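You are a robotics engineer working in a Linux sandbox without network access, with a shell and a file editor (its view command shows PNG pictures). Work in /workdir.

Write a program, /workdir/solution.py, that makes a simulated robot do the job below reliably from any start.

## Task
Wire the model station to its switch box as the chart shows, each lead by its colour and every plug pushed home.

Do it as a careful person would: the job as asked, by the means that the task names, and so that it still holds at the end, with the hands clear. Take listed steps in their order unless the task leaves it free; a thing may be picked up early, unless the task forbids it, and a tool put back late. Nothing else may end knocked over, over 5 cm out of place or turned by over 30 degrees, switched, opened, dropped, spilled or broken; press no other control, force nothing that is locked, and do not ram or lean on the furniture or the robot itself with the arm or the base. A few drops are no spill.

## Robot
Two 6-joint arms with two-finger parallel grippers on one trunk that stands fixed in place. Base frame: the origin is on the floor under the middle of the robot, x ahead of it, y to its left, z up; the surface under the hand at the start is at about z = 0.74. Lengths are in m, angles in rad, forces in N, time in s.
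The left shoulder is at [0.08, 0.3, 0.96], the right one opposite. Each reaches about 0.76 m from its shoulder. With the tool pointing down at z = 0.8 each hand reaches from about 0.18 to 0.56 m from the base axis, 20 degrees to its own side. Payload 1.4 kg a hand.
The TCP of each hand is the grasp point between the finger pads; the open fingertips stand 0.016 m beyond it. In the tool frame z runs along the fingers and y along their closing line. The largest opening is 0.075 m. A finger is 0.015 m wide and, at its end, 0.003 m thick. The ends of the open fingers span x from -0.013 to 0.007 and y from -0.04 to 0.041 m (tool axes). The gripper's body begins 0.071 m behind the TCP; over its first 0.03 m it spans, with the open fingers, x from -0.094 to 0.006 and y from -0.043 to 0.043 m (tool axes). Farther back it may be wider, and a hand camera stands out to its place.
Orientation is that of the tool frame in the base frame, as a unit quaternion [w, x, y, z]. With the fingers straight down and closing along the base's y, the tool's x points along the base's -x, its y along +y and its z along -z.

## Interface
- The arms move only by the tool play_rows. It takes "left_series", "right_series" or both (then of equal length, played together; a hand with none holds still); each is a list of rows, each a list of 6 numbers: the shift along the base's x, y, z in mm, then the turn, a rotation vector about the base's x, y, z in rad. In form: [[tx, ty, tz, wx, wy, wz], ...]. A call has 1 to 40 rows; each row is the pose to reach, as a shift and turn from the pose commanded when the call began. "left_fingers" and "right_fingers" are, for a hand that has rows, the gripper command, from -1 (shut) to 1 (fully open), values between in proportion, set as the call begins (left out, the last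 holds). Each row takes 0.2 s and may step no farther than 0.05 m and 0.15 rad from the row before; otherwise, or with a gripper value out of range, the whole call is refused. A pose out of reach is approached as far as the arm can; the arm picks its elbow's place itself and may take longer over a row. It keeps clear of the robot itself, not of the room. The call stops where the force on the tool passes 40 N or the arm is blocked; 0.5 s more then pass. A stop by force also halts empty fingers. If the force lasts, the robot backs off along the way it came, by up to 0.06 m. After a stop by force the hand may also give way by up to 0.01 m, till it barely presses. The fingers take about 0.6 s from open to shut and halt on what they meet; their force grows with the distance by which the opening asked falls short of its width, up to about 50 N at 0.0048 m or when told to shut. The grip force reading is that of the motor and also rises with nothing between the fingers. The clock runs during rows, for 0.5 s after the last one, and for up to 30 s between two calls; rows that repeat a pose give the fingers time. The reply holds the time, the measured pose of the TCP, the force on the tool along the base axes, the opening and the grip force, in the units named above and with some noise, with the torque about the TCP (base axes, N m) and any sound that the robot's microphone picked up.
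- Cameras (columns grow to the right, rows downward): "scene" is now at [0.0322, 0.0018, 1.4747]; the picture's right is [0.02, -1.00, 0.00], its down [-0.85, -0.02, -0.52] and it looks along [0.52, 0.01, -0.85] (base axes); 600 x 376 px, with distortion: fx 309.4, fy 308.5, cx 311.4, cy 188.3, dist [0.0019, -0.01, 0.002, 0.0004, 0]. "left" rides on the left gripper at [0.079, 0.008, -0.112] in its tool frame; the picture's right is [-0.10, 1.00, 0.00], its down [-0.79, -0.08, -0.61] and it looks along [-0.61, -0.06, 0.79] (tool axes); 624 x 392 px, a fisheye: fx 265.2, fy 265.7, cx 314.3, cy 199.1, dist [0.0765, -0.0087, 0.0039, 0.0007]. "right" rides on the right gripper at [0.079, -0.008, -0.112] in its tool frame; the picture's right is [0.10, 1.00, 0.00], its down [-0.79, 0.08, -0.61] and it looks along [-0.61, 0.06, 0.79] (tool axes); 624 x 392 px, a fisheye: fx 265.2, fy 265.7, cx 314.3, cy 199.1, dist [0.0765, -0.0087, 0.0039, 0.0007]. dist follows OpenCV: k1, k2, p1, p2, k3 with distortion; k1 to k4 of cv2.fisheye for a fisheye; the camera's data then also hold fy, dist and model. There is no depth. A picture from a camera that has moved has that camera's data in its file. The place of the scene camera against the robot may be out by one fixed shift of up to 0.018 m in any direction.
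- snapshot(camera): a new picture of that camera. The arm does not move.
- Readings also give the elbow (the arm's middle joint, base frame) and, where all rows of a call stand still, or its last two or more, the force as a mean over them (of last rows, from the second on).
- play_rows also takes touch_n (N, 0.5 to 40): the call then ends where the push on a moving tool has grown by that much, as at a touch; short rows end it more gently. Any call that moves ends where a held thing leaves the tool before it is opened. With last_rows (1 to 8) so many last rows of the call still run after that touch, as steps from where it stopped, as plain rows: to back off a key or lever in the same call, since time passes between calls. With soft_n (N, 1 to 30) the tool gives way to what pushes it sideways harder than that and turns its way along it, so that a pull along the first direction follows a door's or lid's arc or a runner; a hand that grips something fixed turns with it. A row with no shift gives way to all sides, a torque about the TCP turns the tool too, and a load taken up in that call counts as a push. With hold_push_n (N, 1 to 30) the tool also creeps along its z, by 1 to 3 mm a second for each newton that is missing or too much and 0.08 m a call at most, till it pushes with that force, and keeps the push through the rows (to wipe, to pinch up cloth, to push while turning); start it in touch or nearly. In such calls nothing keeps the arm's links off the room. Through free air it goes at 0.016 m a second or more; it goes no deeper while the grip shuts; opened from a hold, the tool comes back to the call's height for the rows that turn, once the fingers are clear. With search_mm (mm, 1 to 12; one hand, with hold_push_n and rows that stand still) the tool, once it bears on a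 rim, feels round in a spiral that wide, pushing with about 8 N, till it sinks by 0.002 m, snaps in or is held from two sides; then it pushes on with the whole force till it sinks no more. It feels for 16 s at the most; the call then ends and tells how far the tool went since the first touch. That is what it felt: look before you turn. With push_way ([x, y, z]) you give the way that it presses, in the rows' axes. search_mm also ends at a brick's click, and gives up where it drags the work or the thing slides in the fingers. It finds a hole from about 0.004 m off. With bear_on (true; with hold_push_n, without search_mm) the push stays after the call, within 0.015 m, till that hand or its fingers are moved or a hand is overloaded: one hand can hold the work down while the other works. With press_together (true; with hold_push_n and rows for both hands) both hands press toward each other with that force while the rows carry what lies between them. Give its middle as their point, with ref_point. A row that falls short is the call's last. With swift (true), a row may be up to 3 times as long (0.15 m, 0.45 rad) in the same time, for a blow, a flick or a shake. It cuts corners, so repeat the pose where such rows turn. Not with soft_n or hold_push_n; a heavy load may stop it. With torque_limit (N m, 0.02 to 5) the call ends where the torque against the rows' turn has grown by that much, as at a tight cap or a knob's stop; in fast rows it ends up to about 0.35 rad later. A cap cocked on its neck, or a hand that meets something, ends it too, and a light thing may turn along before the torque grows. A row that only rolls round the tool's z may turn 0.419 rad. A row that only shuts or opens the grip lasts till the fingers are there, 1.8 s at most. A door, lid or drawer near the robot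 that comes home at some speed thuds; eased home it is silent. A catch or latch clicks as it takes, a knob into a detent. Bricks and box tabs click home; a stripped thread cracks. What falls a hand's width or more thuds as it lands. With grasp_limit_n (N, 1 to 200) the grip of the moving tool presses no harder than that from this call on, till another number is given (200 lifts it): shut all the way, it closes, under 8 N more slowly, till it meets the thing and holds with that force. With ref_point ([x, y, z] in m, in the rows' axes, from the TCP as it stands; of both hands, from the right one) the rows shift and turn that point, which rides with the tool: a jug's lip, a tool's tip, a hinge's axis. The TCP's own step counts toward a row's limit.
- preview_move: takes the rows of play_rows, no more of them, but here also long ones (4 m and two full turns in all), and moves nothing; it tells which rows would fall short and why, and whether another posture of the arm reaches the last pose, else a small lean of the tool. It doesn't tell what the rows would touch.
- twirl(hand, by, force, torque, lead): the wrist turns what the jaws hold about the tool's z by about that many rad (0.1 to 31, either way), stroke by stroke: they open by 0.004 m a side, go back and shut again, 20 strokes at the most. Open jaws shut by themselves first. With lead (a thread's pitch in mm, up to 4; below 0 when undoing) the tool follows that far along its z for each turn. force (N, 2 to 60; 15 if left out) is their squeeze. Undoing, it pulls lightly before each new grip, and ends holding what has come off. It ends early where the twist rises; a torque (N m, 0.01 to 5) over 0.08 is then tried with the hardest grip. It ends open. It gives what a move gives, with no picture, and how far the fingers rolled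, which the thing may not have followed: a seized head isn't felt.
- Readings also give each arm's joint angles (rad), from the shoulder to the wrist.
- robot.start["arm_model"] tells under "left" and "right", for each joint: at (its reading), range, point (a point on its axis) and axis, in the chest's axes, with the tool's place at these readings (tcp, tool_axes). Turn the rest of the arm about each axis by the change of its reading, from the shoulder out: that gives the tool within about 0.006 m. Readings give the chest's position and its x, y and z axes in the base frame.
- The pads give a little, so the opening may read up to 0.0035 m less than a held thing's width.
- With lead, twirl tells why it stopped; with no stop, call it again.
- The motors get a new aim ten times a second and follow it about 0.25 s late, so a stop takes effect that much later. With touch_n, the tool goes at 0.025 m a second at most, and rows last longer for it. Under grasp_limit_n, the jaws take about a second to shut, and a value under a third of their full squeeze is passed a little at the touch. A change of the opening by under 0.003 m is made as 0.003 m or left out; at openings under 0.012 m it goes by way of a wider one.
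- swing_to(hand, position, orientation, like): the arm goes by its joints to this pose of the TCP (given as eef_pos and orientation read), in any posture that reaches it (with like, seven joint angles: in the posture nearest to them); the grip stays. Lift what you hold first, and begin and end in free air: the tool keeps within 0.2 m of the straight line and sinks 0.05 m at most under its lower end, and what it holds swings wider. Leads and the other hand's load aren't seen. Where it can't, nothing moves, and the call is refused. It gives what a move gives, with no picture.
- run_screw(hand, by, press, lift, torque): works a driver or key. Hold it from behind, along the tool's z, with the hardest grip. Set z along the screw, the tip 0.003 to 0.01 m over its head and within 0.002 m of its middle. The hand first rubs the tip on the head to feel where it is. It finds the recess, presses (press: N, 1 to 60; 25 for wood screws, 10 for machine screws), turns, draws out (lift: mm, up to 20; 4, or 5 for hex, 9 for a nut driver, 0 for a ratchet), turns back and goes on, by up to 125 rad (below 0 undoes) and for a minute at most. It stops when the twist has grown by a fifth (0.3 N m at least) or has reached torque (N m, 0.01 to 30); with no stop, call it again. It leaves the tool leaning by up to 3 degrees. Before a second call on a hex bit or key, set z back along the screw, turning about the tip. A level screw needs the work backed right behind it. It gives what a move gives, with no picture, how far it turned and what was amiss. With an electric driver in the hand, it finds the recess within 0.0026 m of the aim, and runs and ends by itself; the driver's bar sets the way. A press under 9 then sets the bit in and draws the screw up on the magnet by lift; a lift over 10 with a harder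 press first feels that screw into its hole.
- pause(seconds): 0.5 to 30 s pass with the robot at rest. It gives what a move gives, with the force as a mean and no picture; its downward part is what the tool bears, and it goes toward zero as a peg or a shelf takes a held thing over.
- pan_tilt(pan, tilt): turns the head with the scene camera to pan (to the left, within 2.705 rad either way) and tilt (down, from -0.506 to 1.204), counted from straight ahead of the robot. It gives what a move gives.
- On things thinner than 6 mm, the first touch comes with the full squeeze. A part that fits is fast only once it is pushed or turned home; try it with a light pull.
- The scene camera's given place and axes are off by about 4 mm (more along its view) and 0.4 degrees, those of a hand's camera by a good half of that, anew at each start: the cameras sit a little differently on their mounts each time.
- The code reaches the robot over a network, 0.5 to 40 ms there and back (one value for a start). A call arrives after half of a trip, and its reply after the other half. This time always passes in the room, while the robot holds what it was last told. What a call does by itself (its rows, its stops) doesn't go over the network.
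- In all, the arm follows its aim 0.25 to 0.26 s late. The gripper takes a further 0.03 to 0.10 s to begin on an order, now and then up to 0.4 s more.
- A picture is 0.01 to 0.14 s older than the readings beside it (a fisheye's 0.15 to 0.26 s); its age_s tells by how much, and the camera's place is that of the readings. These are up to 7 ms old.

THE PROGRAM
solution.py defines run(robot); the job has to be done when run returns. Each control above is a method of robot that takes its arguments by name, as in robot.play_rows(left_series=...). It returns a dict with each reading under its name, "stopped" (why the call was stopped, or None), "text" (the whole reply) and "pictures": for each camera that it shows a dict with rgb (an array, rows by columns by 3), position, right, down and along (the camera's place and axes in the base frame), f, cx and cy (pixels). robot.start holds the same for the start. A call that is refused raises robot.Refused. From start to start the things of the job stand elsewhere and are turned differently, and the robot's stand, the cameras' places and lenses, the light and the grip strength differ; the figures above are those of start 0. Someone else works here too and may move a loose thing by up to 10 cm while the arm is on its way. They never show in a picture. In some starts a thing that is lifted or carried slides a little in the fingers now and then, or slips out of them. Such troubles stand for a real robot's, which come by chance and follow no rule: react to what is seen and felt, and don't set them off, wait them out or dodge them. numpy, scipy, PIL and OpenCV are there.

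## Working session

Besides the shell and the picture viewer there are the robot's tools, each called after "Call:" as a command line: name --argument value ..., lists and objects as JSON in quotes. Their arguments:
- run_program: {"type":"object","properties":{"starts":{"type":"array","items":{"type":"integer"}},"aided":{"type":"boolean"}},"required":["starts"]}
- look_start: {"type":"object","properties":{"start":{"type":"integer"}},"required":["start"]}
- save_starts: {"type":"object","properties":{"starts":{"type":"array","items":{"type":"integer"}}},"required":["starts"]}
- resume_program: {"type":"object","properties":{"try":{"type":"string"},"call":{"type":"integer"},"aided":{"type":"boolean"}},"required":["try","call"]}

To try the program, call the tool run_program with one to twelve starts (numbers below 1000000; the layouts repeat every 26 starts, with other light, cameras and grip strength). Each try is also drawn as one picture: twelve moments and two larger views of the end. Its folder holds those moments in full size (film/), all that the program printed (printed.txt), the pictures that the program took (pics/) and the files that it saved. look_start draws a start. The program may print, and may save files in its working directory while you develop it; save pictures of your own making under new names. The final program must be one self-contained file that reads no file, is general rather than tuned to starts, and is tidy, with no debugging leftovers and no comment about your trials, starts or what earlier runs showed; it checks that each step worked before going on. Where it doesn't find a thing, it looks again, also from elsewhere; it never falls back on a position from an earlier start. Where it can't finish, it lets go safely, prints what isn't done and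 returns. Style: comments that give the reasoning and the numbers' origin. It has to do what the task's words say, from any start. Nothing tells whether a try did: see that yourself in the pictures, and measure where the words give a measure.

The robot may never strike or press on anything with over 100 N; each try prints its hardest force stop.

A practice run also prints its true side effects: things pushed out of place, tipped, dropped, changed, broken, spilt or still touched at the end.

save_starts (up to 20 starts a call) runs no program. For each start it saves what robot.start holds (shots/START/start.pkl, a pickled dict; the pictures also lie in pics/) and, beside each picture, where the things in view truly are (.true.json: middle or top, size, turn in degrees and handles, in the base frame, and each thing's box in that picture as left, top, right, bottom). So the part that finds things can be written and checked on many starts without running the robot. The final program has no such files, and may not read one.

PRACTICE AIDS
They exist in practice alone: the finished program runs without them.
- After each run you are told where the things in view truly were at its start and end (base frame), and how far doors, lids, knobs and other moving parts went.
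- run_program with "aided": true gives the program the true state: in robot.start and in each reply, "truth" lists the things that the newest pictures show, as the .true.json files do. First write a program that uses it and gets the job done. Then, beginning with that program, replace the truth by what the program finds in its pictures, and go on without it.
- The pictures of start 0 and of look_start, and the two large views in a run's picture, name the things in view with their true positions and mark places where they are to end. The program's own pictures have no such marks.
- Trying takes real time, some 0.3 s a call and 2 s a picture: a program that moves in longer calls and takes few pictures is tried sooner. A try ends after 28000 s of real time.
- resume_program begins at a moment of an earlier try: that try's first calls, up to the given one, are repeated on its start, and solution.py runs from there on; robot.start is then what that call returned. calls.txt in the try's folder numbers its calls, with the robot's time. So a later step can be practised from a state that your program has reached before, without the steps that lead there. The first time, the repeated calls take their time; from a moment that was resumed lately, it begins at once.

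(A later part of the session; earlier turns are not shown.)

```bash
cd /workdir && sed -n 420,920p src/e_job.py | head -260
```

```text
        if twin is None:
            return self.anchor(colour) is None
        # A lead lies in a U. With the twin on the inner side, turning the plug to the box would put a kink into it.
        inner = np.cross(plug.axis, twin.middle - plug.middle)[2] * self.rig.box.local(plug.middle)[1] < 0
        # Within 0.3 m of the robot, a tilted hand has no room for its camera.
        return (inner or plug.axis @ twin.axis < 0.7 or twin.middle[0] < 0.3 or self.before_socket(colour, twin)
                or self.bed_cost((colour, 1), self.dragged(colour, twin), 0.03) > 3)

    def dragged(self, colour, plug):
        """Where a plug is drawn to when its twin goes into the box."""
        anchor = self.home(colour, 0).at(-BODY - CONE) * [1, 1, 0] + LYING * UP
        away = plug.nose - anchor
        return plug if np.linalg.norm(away) < CORD - 0.02 else Plug(anchor + (CORD - 0.01) * unit(away), away)

    def waits_for(self, place):
        """The other leads that are to be wired before this place."""
        return {colour for colour, end in ORDER[:ORDER.index(place)] if end and self.open_ends(colour)} - {place[0]}

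    def bed_cost(self, place, plug, room):
        """What speaks against a plug's lying here: what else lies within room (m), loops to come, and failures."""
        line = plug.at(np.arange(-BODY - room, room + 0.001, 0.006))
        area = line[:, None] + np.arange(-room, room + 0.001, 0.004)[:, None] * heading(plug.yaw + np.pi / 2)
        litter = View.pick(self.litter[place[0]], (area - self.ground[0, 0])[..., :2] / 0.003).mean()
        return (30 * litter + 10 * any(self.under_loop(other, plug) for other in self.waits_for(place))
                + len(self.failed_at(plug, 0.04)))

    def best_bed(self, place, options, feasible):
        """Of (cost, plug) options, the cheapest once the grip that it allows is counted in; None if none is feasible."""
        best, least, tried = None, np.inf, 0
        for cost, plug in sorted(options, key=lambda option: option[0]):
            if cost > least or tried > 60:
                break
            if feasible(plug):
                tried += 1
                cost += min(self.choose_grip(plug, place, 2.5)[0] + 0.3, RELAY + 1)
                if cost < least:
                    best, least = plug, cost
        NOTE("bed", place, best and (best.middle, np.degrees(best.yaw)), least)
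        return best

    def plan(self, colour, plug, direct=True):
        """The cost of taking this plug for the lead's next socket, or just to move it, and the grip."""
        place = (colour, self.open_ends(colour)[0]) if direct else None
        key = (place, len(self.failures))
        if key not in plug.plans:
            plug.plans[key] = self.choose_grip(plug, place)
        cost, grip = plug.plans[key]
        return cost + 1.5 * (direct and self.awkward(colour, plug)) + 12 * max(0.7 - plug.score, 0), grip

    # ------------------------------------------------------------ handling

    def close_in(self, colour, planned, grip):
        """Brings the open hand down to just above a plug and finds it exactly, from two heights."""
        arm = grip.arm
        p, R = grip.pose(planned)
        height = next(h for h in (0.09, 0.07, 0.05, 0.03) if h < 0.04 or arm.room(p + h * UP, R) > 0.02)
        self.travel(arm, p + height * UP, R, opening=max(grip.opening, 0.028))
        first = self.look(arm)
        plug = fit_either_way(first, colour, planned, (0.006, 0.005, 1e-4, 0.1, 1e-3), (0.03, 0.03, 1e-4, 0.5, 1e-3), 0.1)
        NOTE("hover", plug.middle, plug.axis, plug.score)
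        if plug.score > 0.3 and plug.axis @ planned.axis > 0.9:
            p, R = grip.pose(plug)
            arm.go([(p + 0.024 * UP, R)], hold=2, step=0.025, opening=grip.opening)
            plug = fit_plug([first, self.look(arm)], colour, plug, (0.004, 0.001, 0.004, 0.04, 0.15),
                            (0.03, 0.02, 0.008, 0.3, 0.25))
            # A plug rests on the table; if it seems to lie higher, it is the hand that is lower.
            error = (plug.middle[2] - TABLE - rest_height(plug.pitch)) * UP
            NOTE("plug", plug.middle, np.degrees([plug.yaw, plug.pitch]), error[2] * 1000, plug.score, self.truth(colour))
            if plug.score > 0.45:
                arm.rest = (arm.rest[0] - error, arm.rest[1])
                if abs(plug.pitch) > rad(9):  # three times what the fit errs by
                    return plug.moved(-error, np.eye(3))
                return lying(plug.middle, plug.yaw)
        self.spot(first, [colour], planned.middle, 0.28)  # someone may have moved it by 0.1 m
        raise Setback("the plug is not where it was")

    def pick(self, colour, planned, grip):
        """Takes a plug off the table and returns its pose in the tool frame."""
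        arm = grip.arm
        self.lost_at[colour] = planned.middle
        self.loose[colour].remove(planned)
        plug = self.close_in(colour, planned, grip)
        for follow in (1, 0.5, 0):
            p, R = grip.pose(plug, follow)
            if min(arm.room(p, R), arm.room(p + 0.025 * UP, R)) > 0.02 and self.clearance(arm, p, R, grip.opening) > 0:
                break
        else:
            raise Setback("the plug lies out of this grip's reach")
        for height in (0.02, 0.017, 0.014, 0.009, 0.004, 0):
            arm.step(p + height * UP, R)
        arm.press(p, R, -3 * UP, PAD)
        NOTE("down", (arm.pose()[0] - p) * 1000, arm.force)
        self.handled += 1
        if arm.pose()[0][2] > p[2] + 0.006:
            raise Setback("a finger has landed on something")
        if plug.at(grip.along)[2] > LYING + 0.002:
            arm.settle(p + (plug.at(grip.along)[2] - LYING) * UP, R, 0.0012)
        arm.grip(0)
        self.check_grip(grip)
        p, R = arm.pose()
        # The pads turn the plug square to themselves.
        level = unit(np.cross(R[:, 1], UP))
        level *= np.sign(level @ plug.axis)
        axis = unit(R.T @ (level + np.tan(plug.pitch) * UP) * [1, 0, 1])
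        held = Plug(R.T @ (plug.at(grip.along) - p) * [1, 0, 1] - axis * grip.along, axis)
        # Drawn backward first, the pin does not lift a cord that lies over it.
        lift = [(p + 0.004 * UP - 0.012 * level, R), (p + 0.025 * UP - 0.022 * level, R)]
        if grip.part == "pin" or any(arm.room(*pose) < 0.05 or self.clearance(arm, *pose, arm.gap) < 0.006 for pose in lift):
            lift = [(p + 0.025 * UP, R)]
        arm.go(lift, step=0.012)
        self.check_grip(grip)
        NOTE("held", held.nose, held.axis, arm.gap)
        return held

    def hoist(self, grip, colour, socket, twin):
        """Hangs a lead from the held plug, which untwists it, and lays its other end where it can be taken well.

        The twin comes down on its pin and tips over toward the hand, so it ends pointing away from the socket.
        """
        arm, home = grip.arm, socket.target

        def above(plug):
            """With the hand 0.34 m high, the twin's pin hangs 15 mm above the table and 45 mm behind it."""
            p = np.r_[plug.at(PIN)[:2], TABLE] + [0.045, 0, 0.34]
            return next(((p, R) for R in (tool_axes(0, rad(35)), tool_axes(0, rad(55))) if arm.room(p, R) > 0.05), None)

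        options = []
        for x in np.arange(-0.08, 0.17, 0.02):
            for y in np.arange(-0.38, 0.39, 0.02):
                middle = self.rig.box.world([x, y, 0])
                plug = lying(middle, np.arctan2(*(middle - home.at(-0.08))[1::-1]))
                span = np.linalg.norm(plug.at(-BODY - CONE) - home.at(-BODY - CONE))
                if 0.12 < span < CORD - 0.04 and self.rig.distance(plug.at(np.array([PIN, -BODY - CONE]))).min() > 0.035:
                    options.append((self.bed_cost((colour, 1), plug, 0.036) + 2 * np.linalg.norm(middle - twin.middle), plug))
        bed = self.best_bed((colour, 1), options, above)
        if bed is None:
            return twin
        top, R = above(bed)
        rise = next(filter(None, (above(Plug(twin.nose + share * (bed.nose - twin.nose), bed.axis))
                                  for share in np.linspace(0, 1, 9))))
        self.tow(grip, colour, arm.path([rise]))
        arm.go([(top, R)], step=0.02, hold=6)
        end, turn = socket.pose(-0.026, 0, 0.07)[0], rotv(socket.R @ R.T)
        # Straight down at first, so that the pin has a footing before the cord draws sideways.
        poses = [(top + (end - top) * [across, across, down], rotm(across * turn) @ R)
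                 for across, down in ((0, 0.16), (0.25, 0.26), (0.5, 0.42), (0.75, 0.65), (1, 1))]
        arm.go([pose for pose in poses if arm.room(*pose) > 0.02], step=0.015)
        self.check_grip(grip)
        return bed

    @staticmethod
    def check_grip(grip):
        # The 12 mm body reads 10.8 mm in the soft pads; its tail or a cord reads far less, a cord beside it more.
        least, most = (0.0097, 0.0122) if grip.part == "body" else (0.001, 0.0122)
        if not least < grip.arm.gap < most:
            raise Setback(f"the fingers do not hold the plug by its {grip.part} ({grip.arm.gap} m)")

    def let_go(self, arm):
        """Opens the fingers a little and lifts them off, straight up where the arm can."""
        if arm.shut:
            arm.grip(max(0.022, arm.gap + 0.008))
        p, R = arm.pose()
        ways = [p + rise * UP - (0.04 - rise) * R[:, 2] for rise in (0.04, 0.02, 0)]
        arm.go([(max(ways, key=lambda way: min(arm.room(way, R), 0.02)), R)], step=0.02)

    def lay_down(self, grip, colour, origin, twins, wanted):
        """Lays the held plug on bare table, clear of the wanted lead's loop and where a good grip can be taken."""
        arm, anchor, place = grip.arm, self.anchor(colour), (colour, self.open_ends(colour)[0])
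        target, here = self.home(*place), arm.pose()[0]
        upright = Grip(arm, grip.tilt, 0, np.pi * grip.reversed, grip.part, direct=grip.direct)
        now = np.arctan2(-arm.pose()[1][0, 1], arm.pose()[1][1, 1]) - upright.skew  # the plug's present heading
        # The top reaches 0.13 m or more before the box. Drawn straight back, a lead keeps its shape.
        beds = [lying(self.rig.box.world([x, y, 0]), yaw) for x in np.arange(-0.1, 0.17, 0.02)
                for y in np.arange(-0.42, 0.43, 0.03) for yaw in rad(np.arange(-120, 121, 30))]
        beds += [lying(origin.at(-back), origin.yaw) for back in np.arange(0.035, 0.11, 0.01)]
        options = []
        for plug in beds:
            if (self.rig.distance(plug.at(np.arange(-0.048, 0.025, 0.012))).min() > 0.02
                    and self.rig.box.local(plug.middle)[0] > -0.11
                    and (anchor is None or np.linalg.norm(plug.at(-BODY - CONE) - anchor) < CORD - 0.05)):
                cost = (self.bed_cost(place, plug, 0.024) + 3 * np.linalg.norm(plug.nose - here)
                        + 5 * any(np.linalg.norm(twin.middle - plug.middle) < 0.033 for twin in twins)
                        + 3 * self.before_socket(colour, plug))
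                if wanted != colour:
                    cost += 10 * self.under_loop(wanted, plug, 0.015) + abs(wrap(plug.yaw - now))
                else:
                    cost += 3 * np.linalg.norm(plug.nose - target.nose) + 0.4 * abs(plug.yaw)
                options.append((cost, plug))

        def feasible(plug):
            p, R = upright.pose(plug)
            return min(arm.room(p, R), arm.room(p + 0.06 * UP, R)) > 0.07 and self.clearance(arm, p, R) > 0.01

        plug = self.best_bed(place, options, feasible)
        if plug is None:
            raise Setback("no place to lay the plug down")
        p, R = upright.pose(plug)
        self.carry(grip, colour, p + 0.022 * UP, R, 0.06)
        self.look(arm)
        for height in (0.014, 0.008, 0.004, 0.0015):
            arm.step(p + height * UP, R)
        self.let_go(arm)
        self.lost_at[colour] = plug.middle

    def withdraw(self, arm):
        """After a setback: lowers what the hand holds as far as there is room, lets go and gets clear."""
        p, R = arm.pose()
        if arm.shut and arm.gap > 0.001:
            for drop in np.arange(p[2] - TABLE - 0.022, 0, -0.01):
                if all(arm.room(p - h * UP, R) > 0 and self.clearance(arm, p - h * UP, R) > 0.006 for h in (drop, drop / 2)):
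                    arm.play(arm.path([(p - drop * UP, R)]), step=0.015)
                    break
        if arm.shut or p[2] < TABLE + 0.08:
            self.let_go(arm)

    def feel_plug(self, socket, aside):
        """Learns where the held plug's pin truly is, by a touch on the face beside the socket and a picture."""
        arm, target = socket.arm, socket.target
        for depth in (-0.012, -0.008, -0.003, 0.002):
            arm.step(*socket.pose(depth, aside))
        socket.press(5, 0.002, aside, 0)
        NOTE("touch", socket.tip() * 1000, arm.force)
        rest = arm.rest
        view = self.look(arm, learn=False)
        seen = find_nose(view, socket.held.moved(*arm.pose()), 0.006)
        # The picture gives the nose's direction; the touch puts it one pin's length before the face.
        ray = seen.nose - view.p
        seen.nose = view.p + ray * ((target.at(-PIN) - view.p) @ target.axis) / (ray @ target.axis)
        NOTE("nose", socket.held.nose, seen.seen_from(*arm.pose()).nose, seen.score, view.tracked, self.truth(self.colour))
        socket.held, arm.rest = seen.seen_from(*arm.pose()), rest
        HELD(self, arm, view, self.colour, socket.held, "touch")
        face = socket.tip()[0]
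        arm.go([socket.pose(-0.01, aside)], step=0.008)
        return face

    def find_hole(self, grip, socket, face):
        """Pokes where the hole most likely is, ruling out each place where the pin meets the face."""
        arm = socket.arm
        places = np.stack(np.meshgrid(*[np.arange(-0.006, 0.0061, 0.0005)] * 2), -1)
        # The pin is placed to about 1.3 mm, now and then worse, and less well in height.
        spread = ((places / [0.0011, 0.0015]) ** 2).sum(-1)
        belief = np.exp(-spread / 2) + 0.05 * np.exp(-spread / 12)
        for poke in range(10):
            aim = places.reshape(-1, 2)[cv2.GaussianBlur(belief, (0, 0), 2).argmax()]
            for depth in (-0.008, -0.0065, -0.005):
                arm.step(*socket.pose(depth, *aim))
            self.check_grip(grip)
            if not poke:
                HELD(self, arm, self.look(arm), self.colour, socket.held, "aim")
            for depth in (-0.004, -0.0028, -0.0016, -0.0004):
                arm.step(*socket.pose(depth, *aim))
            lead, landed = arm.lead, socket.tip()
            arm.step(*socket.pose(0.0015, *aim))
            arm.lead = lead
            socket.press(5, 0.002, *aim)
            first = socket.tip()
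            if socket.tip()[0] > face + 0.001:
                socket.press(8, socket.tip()[0] + 0.002, *socket.tip()[1:])
            NOTE("poke", aim * 1000, landed * 1000, first * 1000, socket.tip() * 1000, face * 1000, arm.force)
            if socket.tip()[0] > face + 0.004:
```

```bash
cd /workdir && sed -n 680,920p src/e_job.py
```

```text
                return
            # The hole's funnel would have caught the pin within 1.4 mm.
            belief *= 1 - 0.9 * np.exp(-(np.linalg.norm(places - landed[1:], axis=-1) / 0.0014) ** 4)
            arm.go([socket.pose(-0.012, *aim)], step=0.008)
        raise Setback("the pin does not find the hole")

    def push(self, socket):
        """Pushes ever harder until the plug snaps, then once more. True if it snapped."""
        arm, centre = socket.arm, socket.tip()[1:]
        for force in [*range(11, socket.strength - 1, 3), socket.strength]:
            socket.press(force, min(socket.tip()[0] + 0.002, PIN + 0.001), *centre)
            NOTE("push", force, socket.strength, socket.tip() * 1000, arm.force, arm.sounds)
            if "snap" in arm.sounds:
                socket.press(min(force + 4, socket.strength), PIN + 0.001, *centre)
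                break
        socket.ease()
        NOTE("eased", socket.tip() * 1000, arm.gap, arm.sounds, round(socket.headroom() * 1000, 1))
        snapped, arm.sounds = "snap" in arm.sounds, ""
        return snapped

    def fresh_grip(self, arm, target):
        """The Socket for an arm that grips a plug which already stands in it; None if it cannot."""
        sockets = (Socket(arm, Grip(arm, rad(tilt), direct=True).held(), target) for tilt in TILTS)
        return next((socket for socket in sockets if socket.usable), None)

    def regrip(self, socket, depth):
        """Grips a plug afresh that stands in its socket, which lets it line itself up with the hole."""
        arm, target = socket.arm, socket.target
        arm.grip(0.02)
        arm.settle(*socket.pose(depth))
        arm.grip(0)
        self.check_grip(Grip(arm, 0))
        socket.held = Plug(target.at(depth - PIN), target.axis).seen_from(*arm.pose())

    def push_home(self, place, socket):
        """From here on the plug stays in its socket, whatever happens.

        A plug that is held askew jams, and fingers too near its nose meet the face first: both call for a new grip.
        """
        arm = socket.arm
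        self.seated.add(place)
        self.unsure.add(place)
        try:
            snapped = self.push(socket)
            again = (not snapped or socket.headroom() < 0.001) and self.fresh_grip(arm, socket.target)
            if again:
                self.regrip(again, min(socket.tip()[0], PIN - 0.001))
                snapped |= self.push(again)
            if snapped:
                self.unsure.discard(place)
        except Setback as setback:
            self.report(place, setback)
            arm.play([arm.q])
        self.let_go(arm)

    def insert(self, grip, place, socket):
        arm, (colour, end) = grip.arm, place
        # 15 mm aside, the plug's rim shows against the plain face and not against the gold ring.
        aside = 0.015 * (arm.sign if (3 - WIRING[colour][end]) * arm.sign < 3 else -arm.sign)
        self.carry(grip, colour, *socket.pose(-STANDOFF, aside), 0.085 + 0.02 * end)
        self.look(arm)
        socket.target = self.home(*place)
        arm.sounds = ""
        try:
            self.find_hole(grip, socket, self.feel_plug(socket, aside))
        except Setback:
            socket.back_off()
            raise
        self.push_home(place, socket)

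    def reseat(self, place, out):
        """Pushes a plug home that stands out of its socket, with the arm that can push harder there."""
        sockets = [self.fresh_grip(arm, self.home(*place)) for arm in self.arms]
        socket = max(filter(None, sockets), key=lambda socket: socket.strength, default=None)
        if socket is None:
            raise Setback("the socket is out of reach")
        arm, self.colour = socket.arm, place[0]
        p, R = socket.pose(PIN - out)
        self.travel(arm, p + 0.03 * UP, R, opening=0.022)
        self.look(arm)
        for height in (0.022, 0.016, 0.01, 0.004):
            arm.step(p + height * UP, R)
        arm.sounds = ""
        try:
            self.regrip(socket, PIN - out)
        except Setback:
            self.let_go(arm)
            raise
        self.push_home(place, socket)

    def handle(self, place, colour, plug, grip):
        """A plug goes into its socket, or to a better place."""
        arm, awkward = grip.arm, self.awkward(colour, plug)
        twins = [other for other in self.free_plugs(colour) if other is not plug]
        self.colour = colour  # DEV
        NOTE("grip", place, colour, arm.side, grip.part, grip.margin, np.degrees([grip.tilt, grip.lean, grip.skew]), grip.direct, plug.middle, round(np.degrees(plug.yaw)), [round(c) for c in plug.crowding.values()], "hoist" * bool(awkward and grip.direct))
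        try:
            held = self.pick(colour, plug, grip)
            self.loose[colour] = []
            if grip.direct:
                try:
                    socket, twin = Socket(arm, held, self.home(*place)), (twins + [plug])[0]
                    if not socket.usable:
                        raise Setback("the socket is out of this grip's reach")
                    if awkward:
                        twin = self.hoist(grip, colour, socket, twin)
                    self.insert(grip, place, socket)
                    self.lost_at[colour] = self.dragged(colour, twin).middle
                    return
                except Setback as setback:
                    if arm.gap < 0.0097:
                        grip.part = "cord"  # it has slid in the fingers, but may still be carried to a good place
                    self.check_grip(grip)
                    self.report(place, setback)
                    self.failures.append((plug.middle, grip.part))
            self.lay_down(grip, colour, plug, twins, place[0])
        except Setback:
            self.failures.append((plug.middle, grip.part))
            raise

    # ------------------------------------------------------------ the whole job

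    def report(self, place, setback):
        self.setbacks[place] += 1
        print(f"!{len(self.robot.calls)} {place[0]}{place[1]}: {setback}")

    def recover(self, place):
        """Looks for a plug that is neither home nor in the list."""
        colour, turn = place[0], 40 * (self.setbacks[place] % 2)
        self.searched[colour] = self.handled
        self.search(colour, turn)
        if not self.found(colour):
            out = self.standing_out(self.overlook(self.home(*place).middle, turn), *place)
            if out is not None:
                self.reseat(place, max(out, 0))
            elif not self.loose[colour]:
                raise Setback("no free plug in sight")

    def advance(self, place):
        """One step toward filling a socket: look, move another lead's plug out of the way, or take a plug."""
        colour = place[0]
        if not self.loose[colour] or not self.found(colour) and self.searched.get(colour) != self.handled:
            return self.recover(place)
        obstacles = [(other, plug) for other in WIRING if other != colour and self.cleared[other] < 3
                     for plug in self.free_plugs(other) if plug.score > SURE and self.under_loop(colour, plug)]
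        options = [(*self.plan(other, plug, False), other, plug) for other, plug in obstacles]
        # One that is hard to take is better left where it is.
        options = [option for option in options if option[0] < RELAY + 6] or [
            (*self.plan(colour, plug), colour, plug) for plug in self.free_plugs(colour)]
        NOTE("options", [(o[2], round(o[0], 1)) for o in options])
        _, grip, other, plug = min(options, key=lambda option: option[0])
        if grip is None:
            self.loose[colour] = []
            raise Setback("the plug cannot be reached")
        if plug.seen < self.handled and self.looks < 3:
            plug.seen, self.looks = self.handled, self.looks + 1
            return self.survey(plug.middle)
        self.looks = 0
        self.cleared[other] += other != colour
        self.handle(place, other, plug, grip)
        if other != colour:
            self.survey(plug.middle)
        elif place in self.unsure:
            self.check(place)

    def check(self, place):
        """Looks at a plug that is taken to be home, from several sides if need be, and sees to it if it is not."""
        outs, empty = [], False
        for turn in (0, 45, -25):
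            view = self.overlook(self.home(*place).middle, turn)
            out = self.standing_out(view, *place)
            if out is not None and out < 0.003 and place not in self.unsure:
                return
            outs += [] if out is None else [out]
            empty = empty or self.shows_empty(view, place)
        if empty and not outs:
            self.seated.remove(place)
            self.unsure.discard(place)
            self.lost_at[place[0]] = self.home(*place).middle
            raise Setback("the plug has come out")
        if outs or place in self.unsure:
            self.unsure.add(place)
            self.reseat(place, max(np.median(outs), 0) if outs else 0.003)
            # A plug that had snapped before, or snapped unheard, is home if it shows so after the hardest push.
            out = self.standing_out(self.overlook(self.home(*place).middle), *place) if place in self.unsure else None
            if out is not None and out < 0.001:
                self.unsure.discard(place)

    def attempt(self, step, place):
        """Runs a step; whatever goes wrong in it, the hands end empty and clear."""
        try:
            step(place)
        except (Setback, self.robot.Refused) as setback:
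            self.report(place, setback)
            for arm in self.arms:
                for _ in range(2):
                    try:
                        self.withdraw(arm)
                        break
                    except (Setback, self.robot.Refused):
                        pass

    def wire(self):
        for _ in range(200):
            todo = [(colour, end) for colour, end in ORDER
                    if self.open_ends(colour)[:1] == [end] and self.setbacks[colour, end] < 9]
            if not todo:
                break
            # A plug that gives trouble waits for the others, which may be what is in its way.
            self.attempt(self.advance, min(todo, key=lambda place: self.setbacks[place] // 4))

    def inspect(self):
        """Looks at every plug once more, since handling the others may have drawn it out."""
        doubts = sorted(self.seated, key=lambda place: self.home(*place).nose[1])
        while doubts:
            place = doubts.pop(0)
            if place not in self.unsure:
                view = self.overlook(self.home(*place).middle)
                outs = {other: self.standing_out(view, *other) for other in [place] + doubts
                        if np.linalg.norm(self.home(*other).middle - self.home(*place).middle) < 0.12}
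                fine = [other for other, out in outs.items() if out is not None and out < 0.003 and other not in self.unsure]
                doubts = [other for other in doubts if other not in fine]
                if place in fine:
                    continue
            self.attempt(self.check, place)

    def run(self):
        self.calibrate()
        self.search()
        for _ in range(3):
            self.wire()
            self.inspect()
            if len(self.seated - self.unsure) == len(ORDER):
                break
        for arm in self.arms:
            self.park(arm)
        print("!seated", len(self.seated), "unsure", self.unsure, "missing", set(ORDER) - self.seated, self.handled, sum(self.setbacks.values()), len(self.robot.calls))


def run(robot):
    Job(robot).run()
```

```bash
cd /workdir && cat src/d_plug.py && cat src/y_dev.py src/z_rec.py
```

```text
# ---------------------------------------------------------------- plugs

PIN, BODY, CONE, RADIUS = 0.014, 0.024, 0.012, 0.006  # a plug's parts, measured in close pictures
LYING = TABLE + RADIUS
# Points of a plug's outline: place along the axis, radius, degrees round the rim (0 is the front's middle).
RIMS = np.array([(s, RADIUS, a) for a in (90, -90) for s in np.linspace(-BODY, 0, 6)]
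                + [(0, RADIUS, a) for a in (-65, -45, -28, -10, 10, 28, 45, 65)]
                + [(-BODY, RADIUS, a) for a in (115, -115, 135, -135, 152, -152)]
                + [(-BODY - f * CONE, 0.0044 - 0.0018 * f, a) for f in (0.35, 0.6, 0.85) for a in (90, -90)])
SIDES = np.repeat(np.eye(4, dtype=bool), [6, 6, 8, 12], 1)  # which of them are the two flanks, the nose and the tail
# Colours are logarithms of the shares of the table's colour, which cancels the camera's cast. Light that comes off
# the beige table, as in shadows, shifts the second of these two coordinates only.
CHROMA = np.array([[0.56, -0.795, 0.235], [0.297, 0.094, -0.391]])
# Each lead's hue in that plane and half the way to its nearest neighbour's (degrees).
HUES = {"purple": (-12, 22), "red": (26, 20), "orange": (68, 22), "yellow": (112, 22), "green": (176, 32),
        "blue": (254, 38)}


def table_colour(view, rig):
    """The bare table's colour: the commonest one on the top around the box."""
    points = rig.box.world(lattice(np.array([-0.14, -0.45, 0]), np.array([0, 0.006, 0]), np.array([0.006, 0, 0]), 150, 55))
    seen = view.sample(view.rgb, points)[view.sees(points)]
    seen = seen[(seen[:, 0] > 0.6 * np.percentile(seen[:, 0], 80)) & (seen[:, 2] < 0.9 * seen[:, 0])] if len(seen) else seen
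    return np.median(seen, 0) if len(seen) > 100 else None


def sort_colours(view, table):
    """Gives a picture a map for each lead: how much each pixel looks like it, from 0 to 1."""
    view.shares = ((cv2.GaussianBlur(view.rgb, (0, 0), 0.6) + 3) / (table + 3)).astype(np.float32)
    logs = np.log(view.shares)
    pink, warm = np.moveaxis(logs @ CHROMA.T.astype(np.float32), -1, 0)
    dark = np.maximum(-logs.max(-1), 0)
    # Without colour is all from white and black, at -0.08, to the bare table, which grows warmer the darker it is.
    shade = 0.11 * dark
    warmer = warm - np.clip(warm, -0.08, shade)
    # Leads have a strength of 0.4 or more, and a third of that where a pixel is half table.
    vivid = np.clip((np.hypot(pink, warmer) - 0.04) / 0.18, 0, 1)
    hue = np.arctan2((warm + warmer) / 2, pink)
    view.maps = {colour: vivid * np.clip((width - np.degrees(np.abs(wrap(hue - np.float32(rad(own)))))) / 10 + 0.5, 0, 1)
                 for colour, (own, width) in HUES.items()}
    # A black plug is 0.2 colder than a shadow that is as dark. Closing fills in its highlight.
    black = (np.clip((cv2.GaussianBlur(shade - warm, (0, 0), 0.6) - 0.05) / 0.1, 0, 1) * np.clip(dark / 0.25 - 1, 0, 1)
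             * np.clip(2 - 4 * cv2.GaussianBlur(vivid, (0, 0), 1), 0, 1))
    view.maps["black"] = cv2.morphologyEx(black, cv2.MORPH_CLOSE, np.ones((5, 5)))
    view.clutter = np.clip(np.maximum(vivid, view.maps["black"]) / 0.25 - 1.6, 0, 1)


class Plug:
    """nose is the middle of the body's front, axis points along the pin."""

    def __init__(self, nose, axis, score=0.0):
        self.nose, self.axis, self.score = np.array(nose, float), unit(axis), score
        self.crowding, self.seen, self.plans = {}, -1, {}

    @property
    def yaw(self):
        return np.arctan2(self.axis[1], self.axis[0])

    @property
    def pitch(self):
        return np.arcsin(self.axis[2])

    def at(self, ahead):
        return self.nose + np.multiply.outer(ahead, self.axis)

    @property
    def middle(self):
        return self.at(-BODY / 2)

    def reversed(self):
        return Plug(self.at(-BODY), -self.axis)

    def moved(self, p, R):
        return Plug(R @ self.nose + p, R @ self.axis, self.score)

    def seen_from(self, p, R):
        return Plug(R.T @ (self.nose - p), R.T @ self.axis, self.score)


def lying(middle, yaw):
    """A plug flat on the table."""
    return Plug(np.r_[middle[:2], LYING] + heading(yaw) * BODY / 2, heading(yaw))


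def outline(view, noses, axes):
    """Points on the outlines of plugs as a camera sees them, the outward directions there, and which show."""
    rays = unit(noses - axes * BODY / 2 - view.p)
    cos = (rays * axes).sum(-1)[:, None]
    side = unit(np.cross(axes, rays))
    ahead = unit(axes - cos * rays)
    cos, sin = np.abs(cos), np.sqrt(1 - cos ** 2)
    along, radius, angle = RIMS[:, 0], RIMS[:, 1], rad(RIMS[:, 2])
    across, forward = radius * np.sin(angle), radius * np.cos(angle) * cos
    points = (noses[:, None] + along[:, None] * axes[:, None] + across[:, None] * side[:, None]
              + forward[..., None] * ahead[:, None])
    square = np.abs(np.cos(angle)) < 0.01
    out = unit((np.where(square, 1, cos + 0.15) * np.sin(angle))[..., None] * side[:, None]
               + np.cos(angle)[:, None] * ahead[:, None])
    # The cone hides the middle of the rear rim, unless the rim hides the cone.
    behind = (-BODY - along) * sin - forward
    shows = np.where(along < -BODY, behind > RADIUS * cos * 0.9,
                     (along > -BODY) | square | (np.abs(across) > 0.0042) | (RADIUS * cos > 0.6 * CONE * sin))
    return points, out, shows


def rest_height(pitch):
    """Of the middle of a plug that its springy cord tips over its rim, or farther onto its pin or tail."""
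    cos, sin = np.cos(pitch), np.abs(np.sin(pitch))
    return np.maximum(RADIUS * cos + BODY / 2 * sin, 0.002 * cos + (BODY / 2 + PIN) * sin)


def contrasts(view, colour, noses, axes, blur, swell=0.0):
    """For points on each pose's outline: how much more of the colour lies just inside than just outside."""
    share = view.maps[colour]
    points, out, shows = outline(view, noses, axes)
    step = np.minimum(blur * np.linalg.norm(noses - view.p, axis=1) / view.f[0], 0.7 * RADIUS)[:, None, None]
    inner, outer = view.project(points + (swell - step) * out), view.project(points + (swell + step) * out)
    contrast = view.pick(share, inner) - view.pick(share, outer)
    # What a finger covers says nothing either way.
    return np.where(view.pick(view.free, inner) & view.pick(view.free, outer), contrast, 0.3), shows


def filling(view, colour, noses, axes):
    """How much of each pose's body has the colour."""
    side = unit(np.cross(axes, noses - view.p))
    along, across = (x.reshape(-1, 1) for x in np.meshgrid(np.linspace(-0.02, -0.004, 4), [-0.0035, 0, 0.0035]))
    return view.sample(view.maps[colour], noses[:, None] + along * axes[:, None] + across * side[:, None]).mean(1)


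def outline_scores(view, colour, noses, axes, blur, swell, shows):
    contrast, showing = contrasts(view, colour, noses, axes, blur, swell)
    counts = showing if shows is None else shows
    return 0.75 * (contrast * counts).sum(1) / counts.sum(1) + 0.25 * filling(view, colour, noses, axes)


def plug_score(view, colour, nose, axis):
    """From 0 to 1. A cord fits some sides of the outline, but does not fill it; a large thing has no outline."""
    (contrast,), (shows,) = contrasts(view, colour, nose[None], axis[None], 2)
    sides = [contrast[side & shows].mean() for side in SIDES if (side & shows).any()]
    return float(np.mean(sides) * (0.3 + 0.7 * filling(view, colour, nose[None], axis[None])[0]))


def fit_plug(views, colour, guess, search, trust=None):
    """Fits a plug's pose to pictures by sampling poses and closing in on the best ones.

    search and trust are spreads about the guess: along, sideways, up (m), yaw, pitch (rad). The first is where to
    look; the second what is known beforehand, which settles what one picture cannot show, such as the distance.
    """
    random = np.random.default_rng(0)
    # Colour bleeds over an edge by up to a pixel. A sixth unknown takes that up, lest the plug seem nearer or longer.
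    search = np.r_[search, 0.0002]
    trust = search * 4 if trust is None else np.r_[trust, 0.0008]
    frame = rotm(-guess.yaw * UP)

    def poses(x):
        pitch = guess.pitch + x[:, 4]
        axes = heading(guess.yaw + x[:, 3], pitch)
        rise = rest_height(pitch) - rest_height(guess.pitch)
        return guess.middle + x[:, :3] @ frame + rise[:, None] * UP + axes * BODY / 2, axes

    mean, spread, shows = np.zeros(6), np.diag(search ** 2), {}
    for blur, count in ((4, 1500), (3, 600), (2.5, 400), (2, 300)) + ((1.4, 300),) * 5:
        x = np.vstack([mean, mean + random.standard_normal((count, 6)) @ np.linalg.cholesky(spread + 1e-14 * np.eye(6)).T])
        if blur < 2 and not shows:
            shows = {view: outline(view, *poses(x[:1]))[2].repeat(count + 1, 0) for view in views}
        scores = sum(outline_scores(view, colour, *poses(x), blur, x[:, 5:, None], shows.get(view)) for view in views)
        best = x[np.argsort(0.01 * ((x / trust) ** 2).sum(1) - scores)[:24]]
        mean, spread = best.mean(0), 2 * np.cov(best.T) + 0.02 * np.diag(np.diag(spread))
    nose, axis = poses(mean[None])
    return Plug(nose[0], axis[0], np.mean([plug_score(view, colour, nose[0], axis[0]) for view in views]))


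def tail_evidence(view, colour, plug):
    """Colour behind a plug, where its cone must be, less colour where its bare pin must be."""
    share, beyond = view.maps[colour], np.linspace(0.004, 0.016, 7)
    return float(view.sample(share, plug.at(-BODY - beyond)).mean() - view.sample(share, plug.at(beyond)).mean())


def fit_either_way(view, colour, guess, search, trust=None, bias=0.0):
    """Fits a plug as guessed and turned end for end, which wins only if it is better by bias."""
    both = [fit_plug([view], colour, way, search, trust) for way in (guess, guess.reversed())]
    merits = [plug.score + 0.3 * tail_evidence(view, colour, plug) for plug in both]
    return both[int(merits[1] > merits[0] + bias)]


def spot_plugs(view, colour, points, useful):
    """The plugs of a colour that lie on the useful part of a level lattice of points."""
    cell, half = points[0, 1, 0] - points[0, 0, 0], 14
    share = view.sample(view.maps[colour], points)
    share[~view.sees(points)] = 0.4 if colour == "black" else 0
    x, y = np.meshgrid(*[np.arange(-half, half + 1) * cell] * 2)
    yaws = rad(np.arange(0, 180, 15))
    fits = []
    for yaw in yaws:
        along, across = np.abs(x * np.cos(yaw) + y * np.sin(yaw)), np.abs(y * np.cos(yaw) - x * np.sin(yaw))
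        body = (along < BODY / 2) & (across < RADIUS - 0.001)
        flanks = (along < BODY / 2 + 0.004) & (across > RADIUS + 0.002) & (across < RADIUS + 0.007)
        ends = (along > BODY / 2 + 0.006) & (along < BODY / 2 + 0.012) & (across < RADIUS + 0.002)
        kernel = body / body.sum() - 0.7 * flanks / flanks.sum() - 0.3 * ends / ends.sum()
        fits.append(cv2.filter2D(share, -1, kernel.astype(np.float32)))
    best = np.max(fits, 0) * useful
    peaks = np.argwhere((best > 0.33) & (best == cv2.dilate(best.astype(np.float64), np.ones((7, 7)))))
    plugs = []
    for j, i in sorted(peaks, key=lambda peak: -best[tuple(peak)])[:5]:
        guess = lying(points[j, i], yaws[np.argmax([fit[j, i] for fit in fits])])
        plug = fit_either_way(view, colour, guess, (0.003, 0.002, 1e-4, 0.15, 1e-3))
        if colour == "black":  # much else is black, but is larger or has no cord
            ring = plug.middle + 0.026 * heading(rad(np.arange(0, 360, 10)))
            plug.score -= (2 * max(view.sample(view.maps[colour] * view.free, ring).mean() - 0.06, 0)
                           + 0.5 * max(1 - view.sample((1 - view.clutter) * view.free, ring).mean() - 0.3, 0)
                           + max(0.3 - tail_evidence(view, colour, plug), 0))
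        plugs.append(plug)
    return [plug for plug in plugs if plug.score > 0.4]


def find_nose(view, plug, reach):
    """Moves a held plug across its axis until its front rim fits the picture of that hand's camera.

    The fingers hide or shade the rest of it. Every lead is dark in at least one colour channel, the background is not.
    """
    cell = 0.00025
    top = unit(view.p - plug.nose - plug.axis * ((view.p - plug.nose) @ plug.axis))
    side = np.cross(top, plug.axis)
    half, n = int(RADIUS / cell) + 10, int(reach / cell)
    corner = plug.nose - (half + n) * cell * (side + top)
    points = lattice(corner, cell * side, cell * top, 2 * (half + n) + 1, 2 * (half + n) + 1)
    pale = np.log(view.sample(view.shares.min(-1), points) + 0.3)
    x, y = np.meshgrid(*[np.arange(-half, half + 1) * cell] * 2)
    beyond = (np.hypot(x, y) - RADIUS) / 0.0009
    # The finger on the camera's side hides the rim from about 50 degrees on.
    kernel = beyond * np.exp(-beyond ** 2) * (np.abs(np.arctan2(x, y)) < rad(52))
    kernel = np.where(kernel > 0, kernel / kernel[kernel > 0].sum(), -kernel / kernel[kernel < 0].sum())
    fit = cv2.matchTemplate(pale, kernel.astype(np.float32), cv2.TM_CCORR)
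    _, score, _, (a, b) = cv2.minMaxLoc(fit[:, n - 5:n + 6])  # the fingers keep it centred to about a millimetre
    return Plug(plug.nose + cell * ((a - 5) * side + (b - n) * top), plug.axis, score)


LOG = []
def TRACE(arm, q):
    LOG.append(("move", arm.side, q.copy(), arm.q.copy(), len(arm.robot.calls) - 1))
    r = arm.reply
    if r["stopped"] or "out of reach" in r["text"]:
        print("STOP", len(arm.robot.calls), [l for l in r["text"].split("\n") if "stopped" in l or "reach" in l])
def SEEN(job, arm, v):
    v.call = len(job.robot.calls) - 1
    LOG.append(("view", "", arm.side, v.call, v.p, v.R, arm.pose(), arm.gap, job.tints[arm], job.robot.last.get("truth"), job.rig.state, v.tracked, getattr(v, "fit", None)))
def HELD(job, arm, v, colour, held, tag):
    LOG.append(("held", tag, colour, v.call, held.nose.copy(), held.axis.copy()))
def NOTE(*a):
    def f(x):
        if isinstance(x, (float, np.floating)): return "%.4g" % x
        if isinstance(x, (list, tuple)): return "(" + " ".join(f(y) for y in x) + ")"
        if isinstance(x, np.ndarray): return "[" + " ".join(("%.4f" if np.abs(x).max() < 1.001 else "%.1f") % y for y in x) + "]"
        return str(x)
    print(len(_REC[0].calls), *[f(x) for x in a], flush=True)
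def _truth(job, colour):
    return [(np.array(t["centre"]), t["tilt"]) for t in job.robot.last.get("truth") or [] if colour + " plug" in t["name"]] or ""
Job.truth = _truth
_REC = []


import pickle as _pk, traceback as _tb
np.set_printoptions(precision=4, suppress=True, linewidth=200)
CAP = 2400
class _Cap(BaseException): pass
class _Rec:
    def __init__(s, robot):
        s.robot, s.calls, s.start, s.Refused, s.n, s.last = robot, [], robot.start, robot.Refused, 0, robot.start
    def __getattr__(s, name):
        def call(**k):
            r = getattr(s.robot, name)(**k)
            d = dict(r)
            if d.get("pictures"):
                for c, p in d["pictures"].items():
                    cv2.imwrite(f"im{len(s.calls):05d}.webp", np.asarray(p["rgb"], np.uint8)[..., ::-1], [cv2.IMWRITE_WEBP_QUALITY, 101])
                d["pictures"] = {c: {**p, "rgb": None} for c, p in d["pictures"].items()}
            s.calls.append((name, k, d))
            if name == 'snapshot': s.last = r
            if (r.get("time_s") or 0) > CAP: raise _Cap()
            return r
        return call
_run = run
def run(robot):
    rec = _Rec(robot); _REC.append(rec)
    import sys, io
    out, sys.stdout = sys.stdout, open("dev.txt", "w")
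    try:
        _run(rec)
    except _Cap:
        print("!CAP")
    except Exception:
        print(_tb.format_exc()); raise
    finally:
        sys.stdout.close(); sys.stdout = out
        print("".join(l for l in open("dev.txt") if l.startswith("!"))[-120:])
        _pk.dump((dict(robot.start), rec.calls, globals().get("LOG")), open("log.pkl", "wb"))
```

```bash
cd /workdir && cat dv.py && cat t68.py t69.py && ls runs | tail -30 && df -h . | tail -1
```

```text
import pickle,time,sys,json,glob
from mont import *
for f in ('a_geom','b_arm','c_rig','d_plug'): exec(open(f'src/{f}.py').read())
exec(open('devlib.py').read())
np.set_printoptions(precision=4,suppress=True,linewidth=200)
def load(run):
    d=sorted(glob.glob(f'runs/{run}') or glob.glob(f'runs/{run}*'))[-1]
    st,C,L=pickle.load(open(d+'/log.pkl','rb'))
    for i,c in enumerate(C):
        for p in (c[2].get('pictures') or {}).values(): p['file']=f'{d}/im{i:05d}.webp'
    return st,C,L
def picture(C,i):
    (c,p),=C[i][2]['pictures'].items()
    return {**p,'rgb':cv2.imread(p['file'])[...,::-1] if p['rgb'] is None else cv2.imdecode(p['rgb'],1)}
def logview(C,l):
    v=View(picture(C,l[3])); v.p,v.R=l[4],l[5]; v.table=l[8]; v.tag=l[1]; v.hand=l[6]; v.gap=l[7]; v.truth=l[9]; v.state=l[10]
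    p,R=v.hand
    for sg in (1,-1): v.cover(((np.vstack([FINGER*[1,0,1],FINGER])+[0,v.gap/2,0])*[1,sg,1])@R.T+p,2)
    v.free[int(0.74*len(v.free)):,125:499]=0
    sort_colours(v,v.table); v.call=l[3]; return v
def zoom(view,pt,s=6,h=30,pts=(),w=None,gamma=.7):
    w=w or h
    c=np.round(view.project(pt)).astype(int)-[w,h]
    im=cv2.copyMakeBorder((255*(view.rgb[...,::-1]/255)**gamma).astype(np.uint8),400,400,400,400,0)
    c=np.clip(c,-390,[600,380])
    im=cv2.resize(im[c[1]+400:c[1]+400+2*h,c[0]+400:c[0]+400+2*w],None,fx=s,fy=s,interpolation=cv2.INTER_CUBIC)
    for e in pts: cv2.circle(im,tuple(np.round((view.project(e)-c+.5)*s-.5).astype(int)),2,(0,255,255),-1)
    return im[::-1,::-1].copy() if view.fisheye else im

COLOURS=['red','yellow','green','blue','orange','black','purple']
def colour_map(v,c): return v.maps[c]
def false(v):
    pal={'red':(255,0,0),'yellow':(255,255,0),'green':(0,200,0),'blue':(0,60,255),'orange':(255,128,0),'purple':(200,0,255),'black':(0,0,0)}
    out=np.full(v.rgb.shape,200.,np.float32)
    for c,p in pal.items(): out+=v.maps[c][...,None]*(np.array(p)-out)
    return out
def job_at(run,call=1e9):
    st,C,L=load(run)
    g=globals(); exec(open('src/e_job.py').read(),g); g.setdefault('NOTE',lambda *a:None)
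    class R_: start=st
    j=g['Job'](R_); j.rig.state=[l for l in L if l[0]=='view' and l[3]<=call][-1][10]
    return j,C,L
# per start: pokes/snap force/headroom per insertion ; inspection outs
import re,glob,sys,numpy as np
I={}
for d in sorted(glob.glob(f'runs/{sys.argv[1]}*')):
    out=[];pk=0;f=None
    for l in open(d+'/dev.txt'):
        w=l.split()
        if len(w)<2: continue
        if w[1]=='grip': name=w[2][1:4]+w[3][0]; pk=0
        if w[1]=='poke': pk+=1
        if w[1]=='push': f=w[2]
        if w[1]=='eased':
            h=float(w[-1]); sn='snap' in l
            if pk!=1 or not sn or h<1 or int(f)>17: out.append(f"{name}:p{pk},{f}{'' if sn else 'x'}"+(f",h{h:.0f}" if h<2 else ''))
            pk=0
        m=re.match(r'\d+ inspect (\w+) (\d) \[(\S+) .*\] (\S+) (\w+)',l)
        if m and float(m[4])>.4: I.setdefault((m[1],m[2]),[]).append((float(m[3]),float(m[4])))
    print(d.split('start')[1],' '.join(out))
if len(sys.argv)>2:
  for k in sorted(I): A=np.array(I[k]); print(k,np.sort(A[:,0]).round(1),A[:,1].min())
# joints, lags and forces during calls a..b
from dv import *
j,C,L=job_at(sys.argv[1],int(sys.argv[3]))
for l in L:
    if l[0]=='move' and int(sys.argv[2])<=l[4]+1<=int(sys.argv[3]):
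        a=j.arms[l[1]=='right']; r=C[l[4]][2]; p,R=a.pose(l[3])
        W=np.linalg.solve(a.chain.jacobian(l[3],p).T,STIFFNESS*(l[2]-l[3]))
        print(l[4]+1,(p*1000).round(1),'yaw/tilt/lean',np.degrees([np.arctan2(-R[0,1],R[1,1]),np.arctan2(R[0,2],-R[2,2]),R[2,1]]).round(1),'W',W[:3].round(0),W[3:].round(2),r[l[1]+'_finger_gap'])
016_start19
016_start2
016_start21
016_start3
016_start4
016_start8
017_start0
017_start16
017_start21
017_start8
018_start10
018_start14
018_start16
018_start17
018_start19
018_start2
018_start21
018_start3
018_start44
018_start57
019_start26
019_start28
019_start29
019_start30
019_start34
019_start40
019_start42
019_start44
019_start45
019_start47
/dev/vda        252G  3.4G   78G   5% /
```

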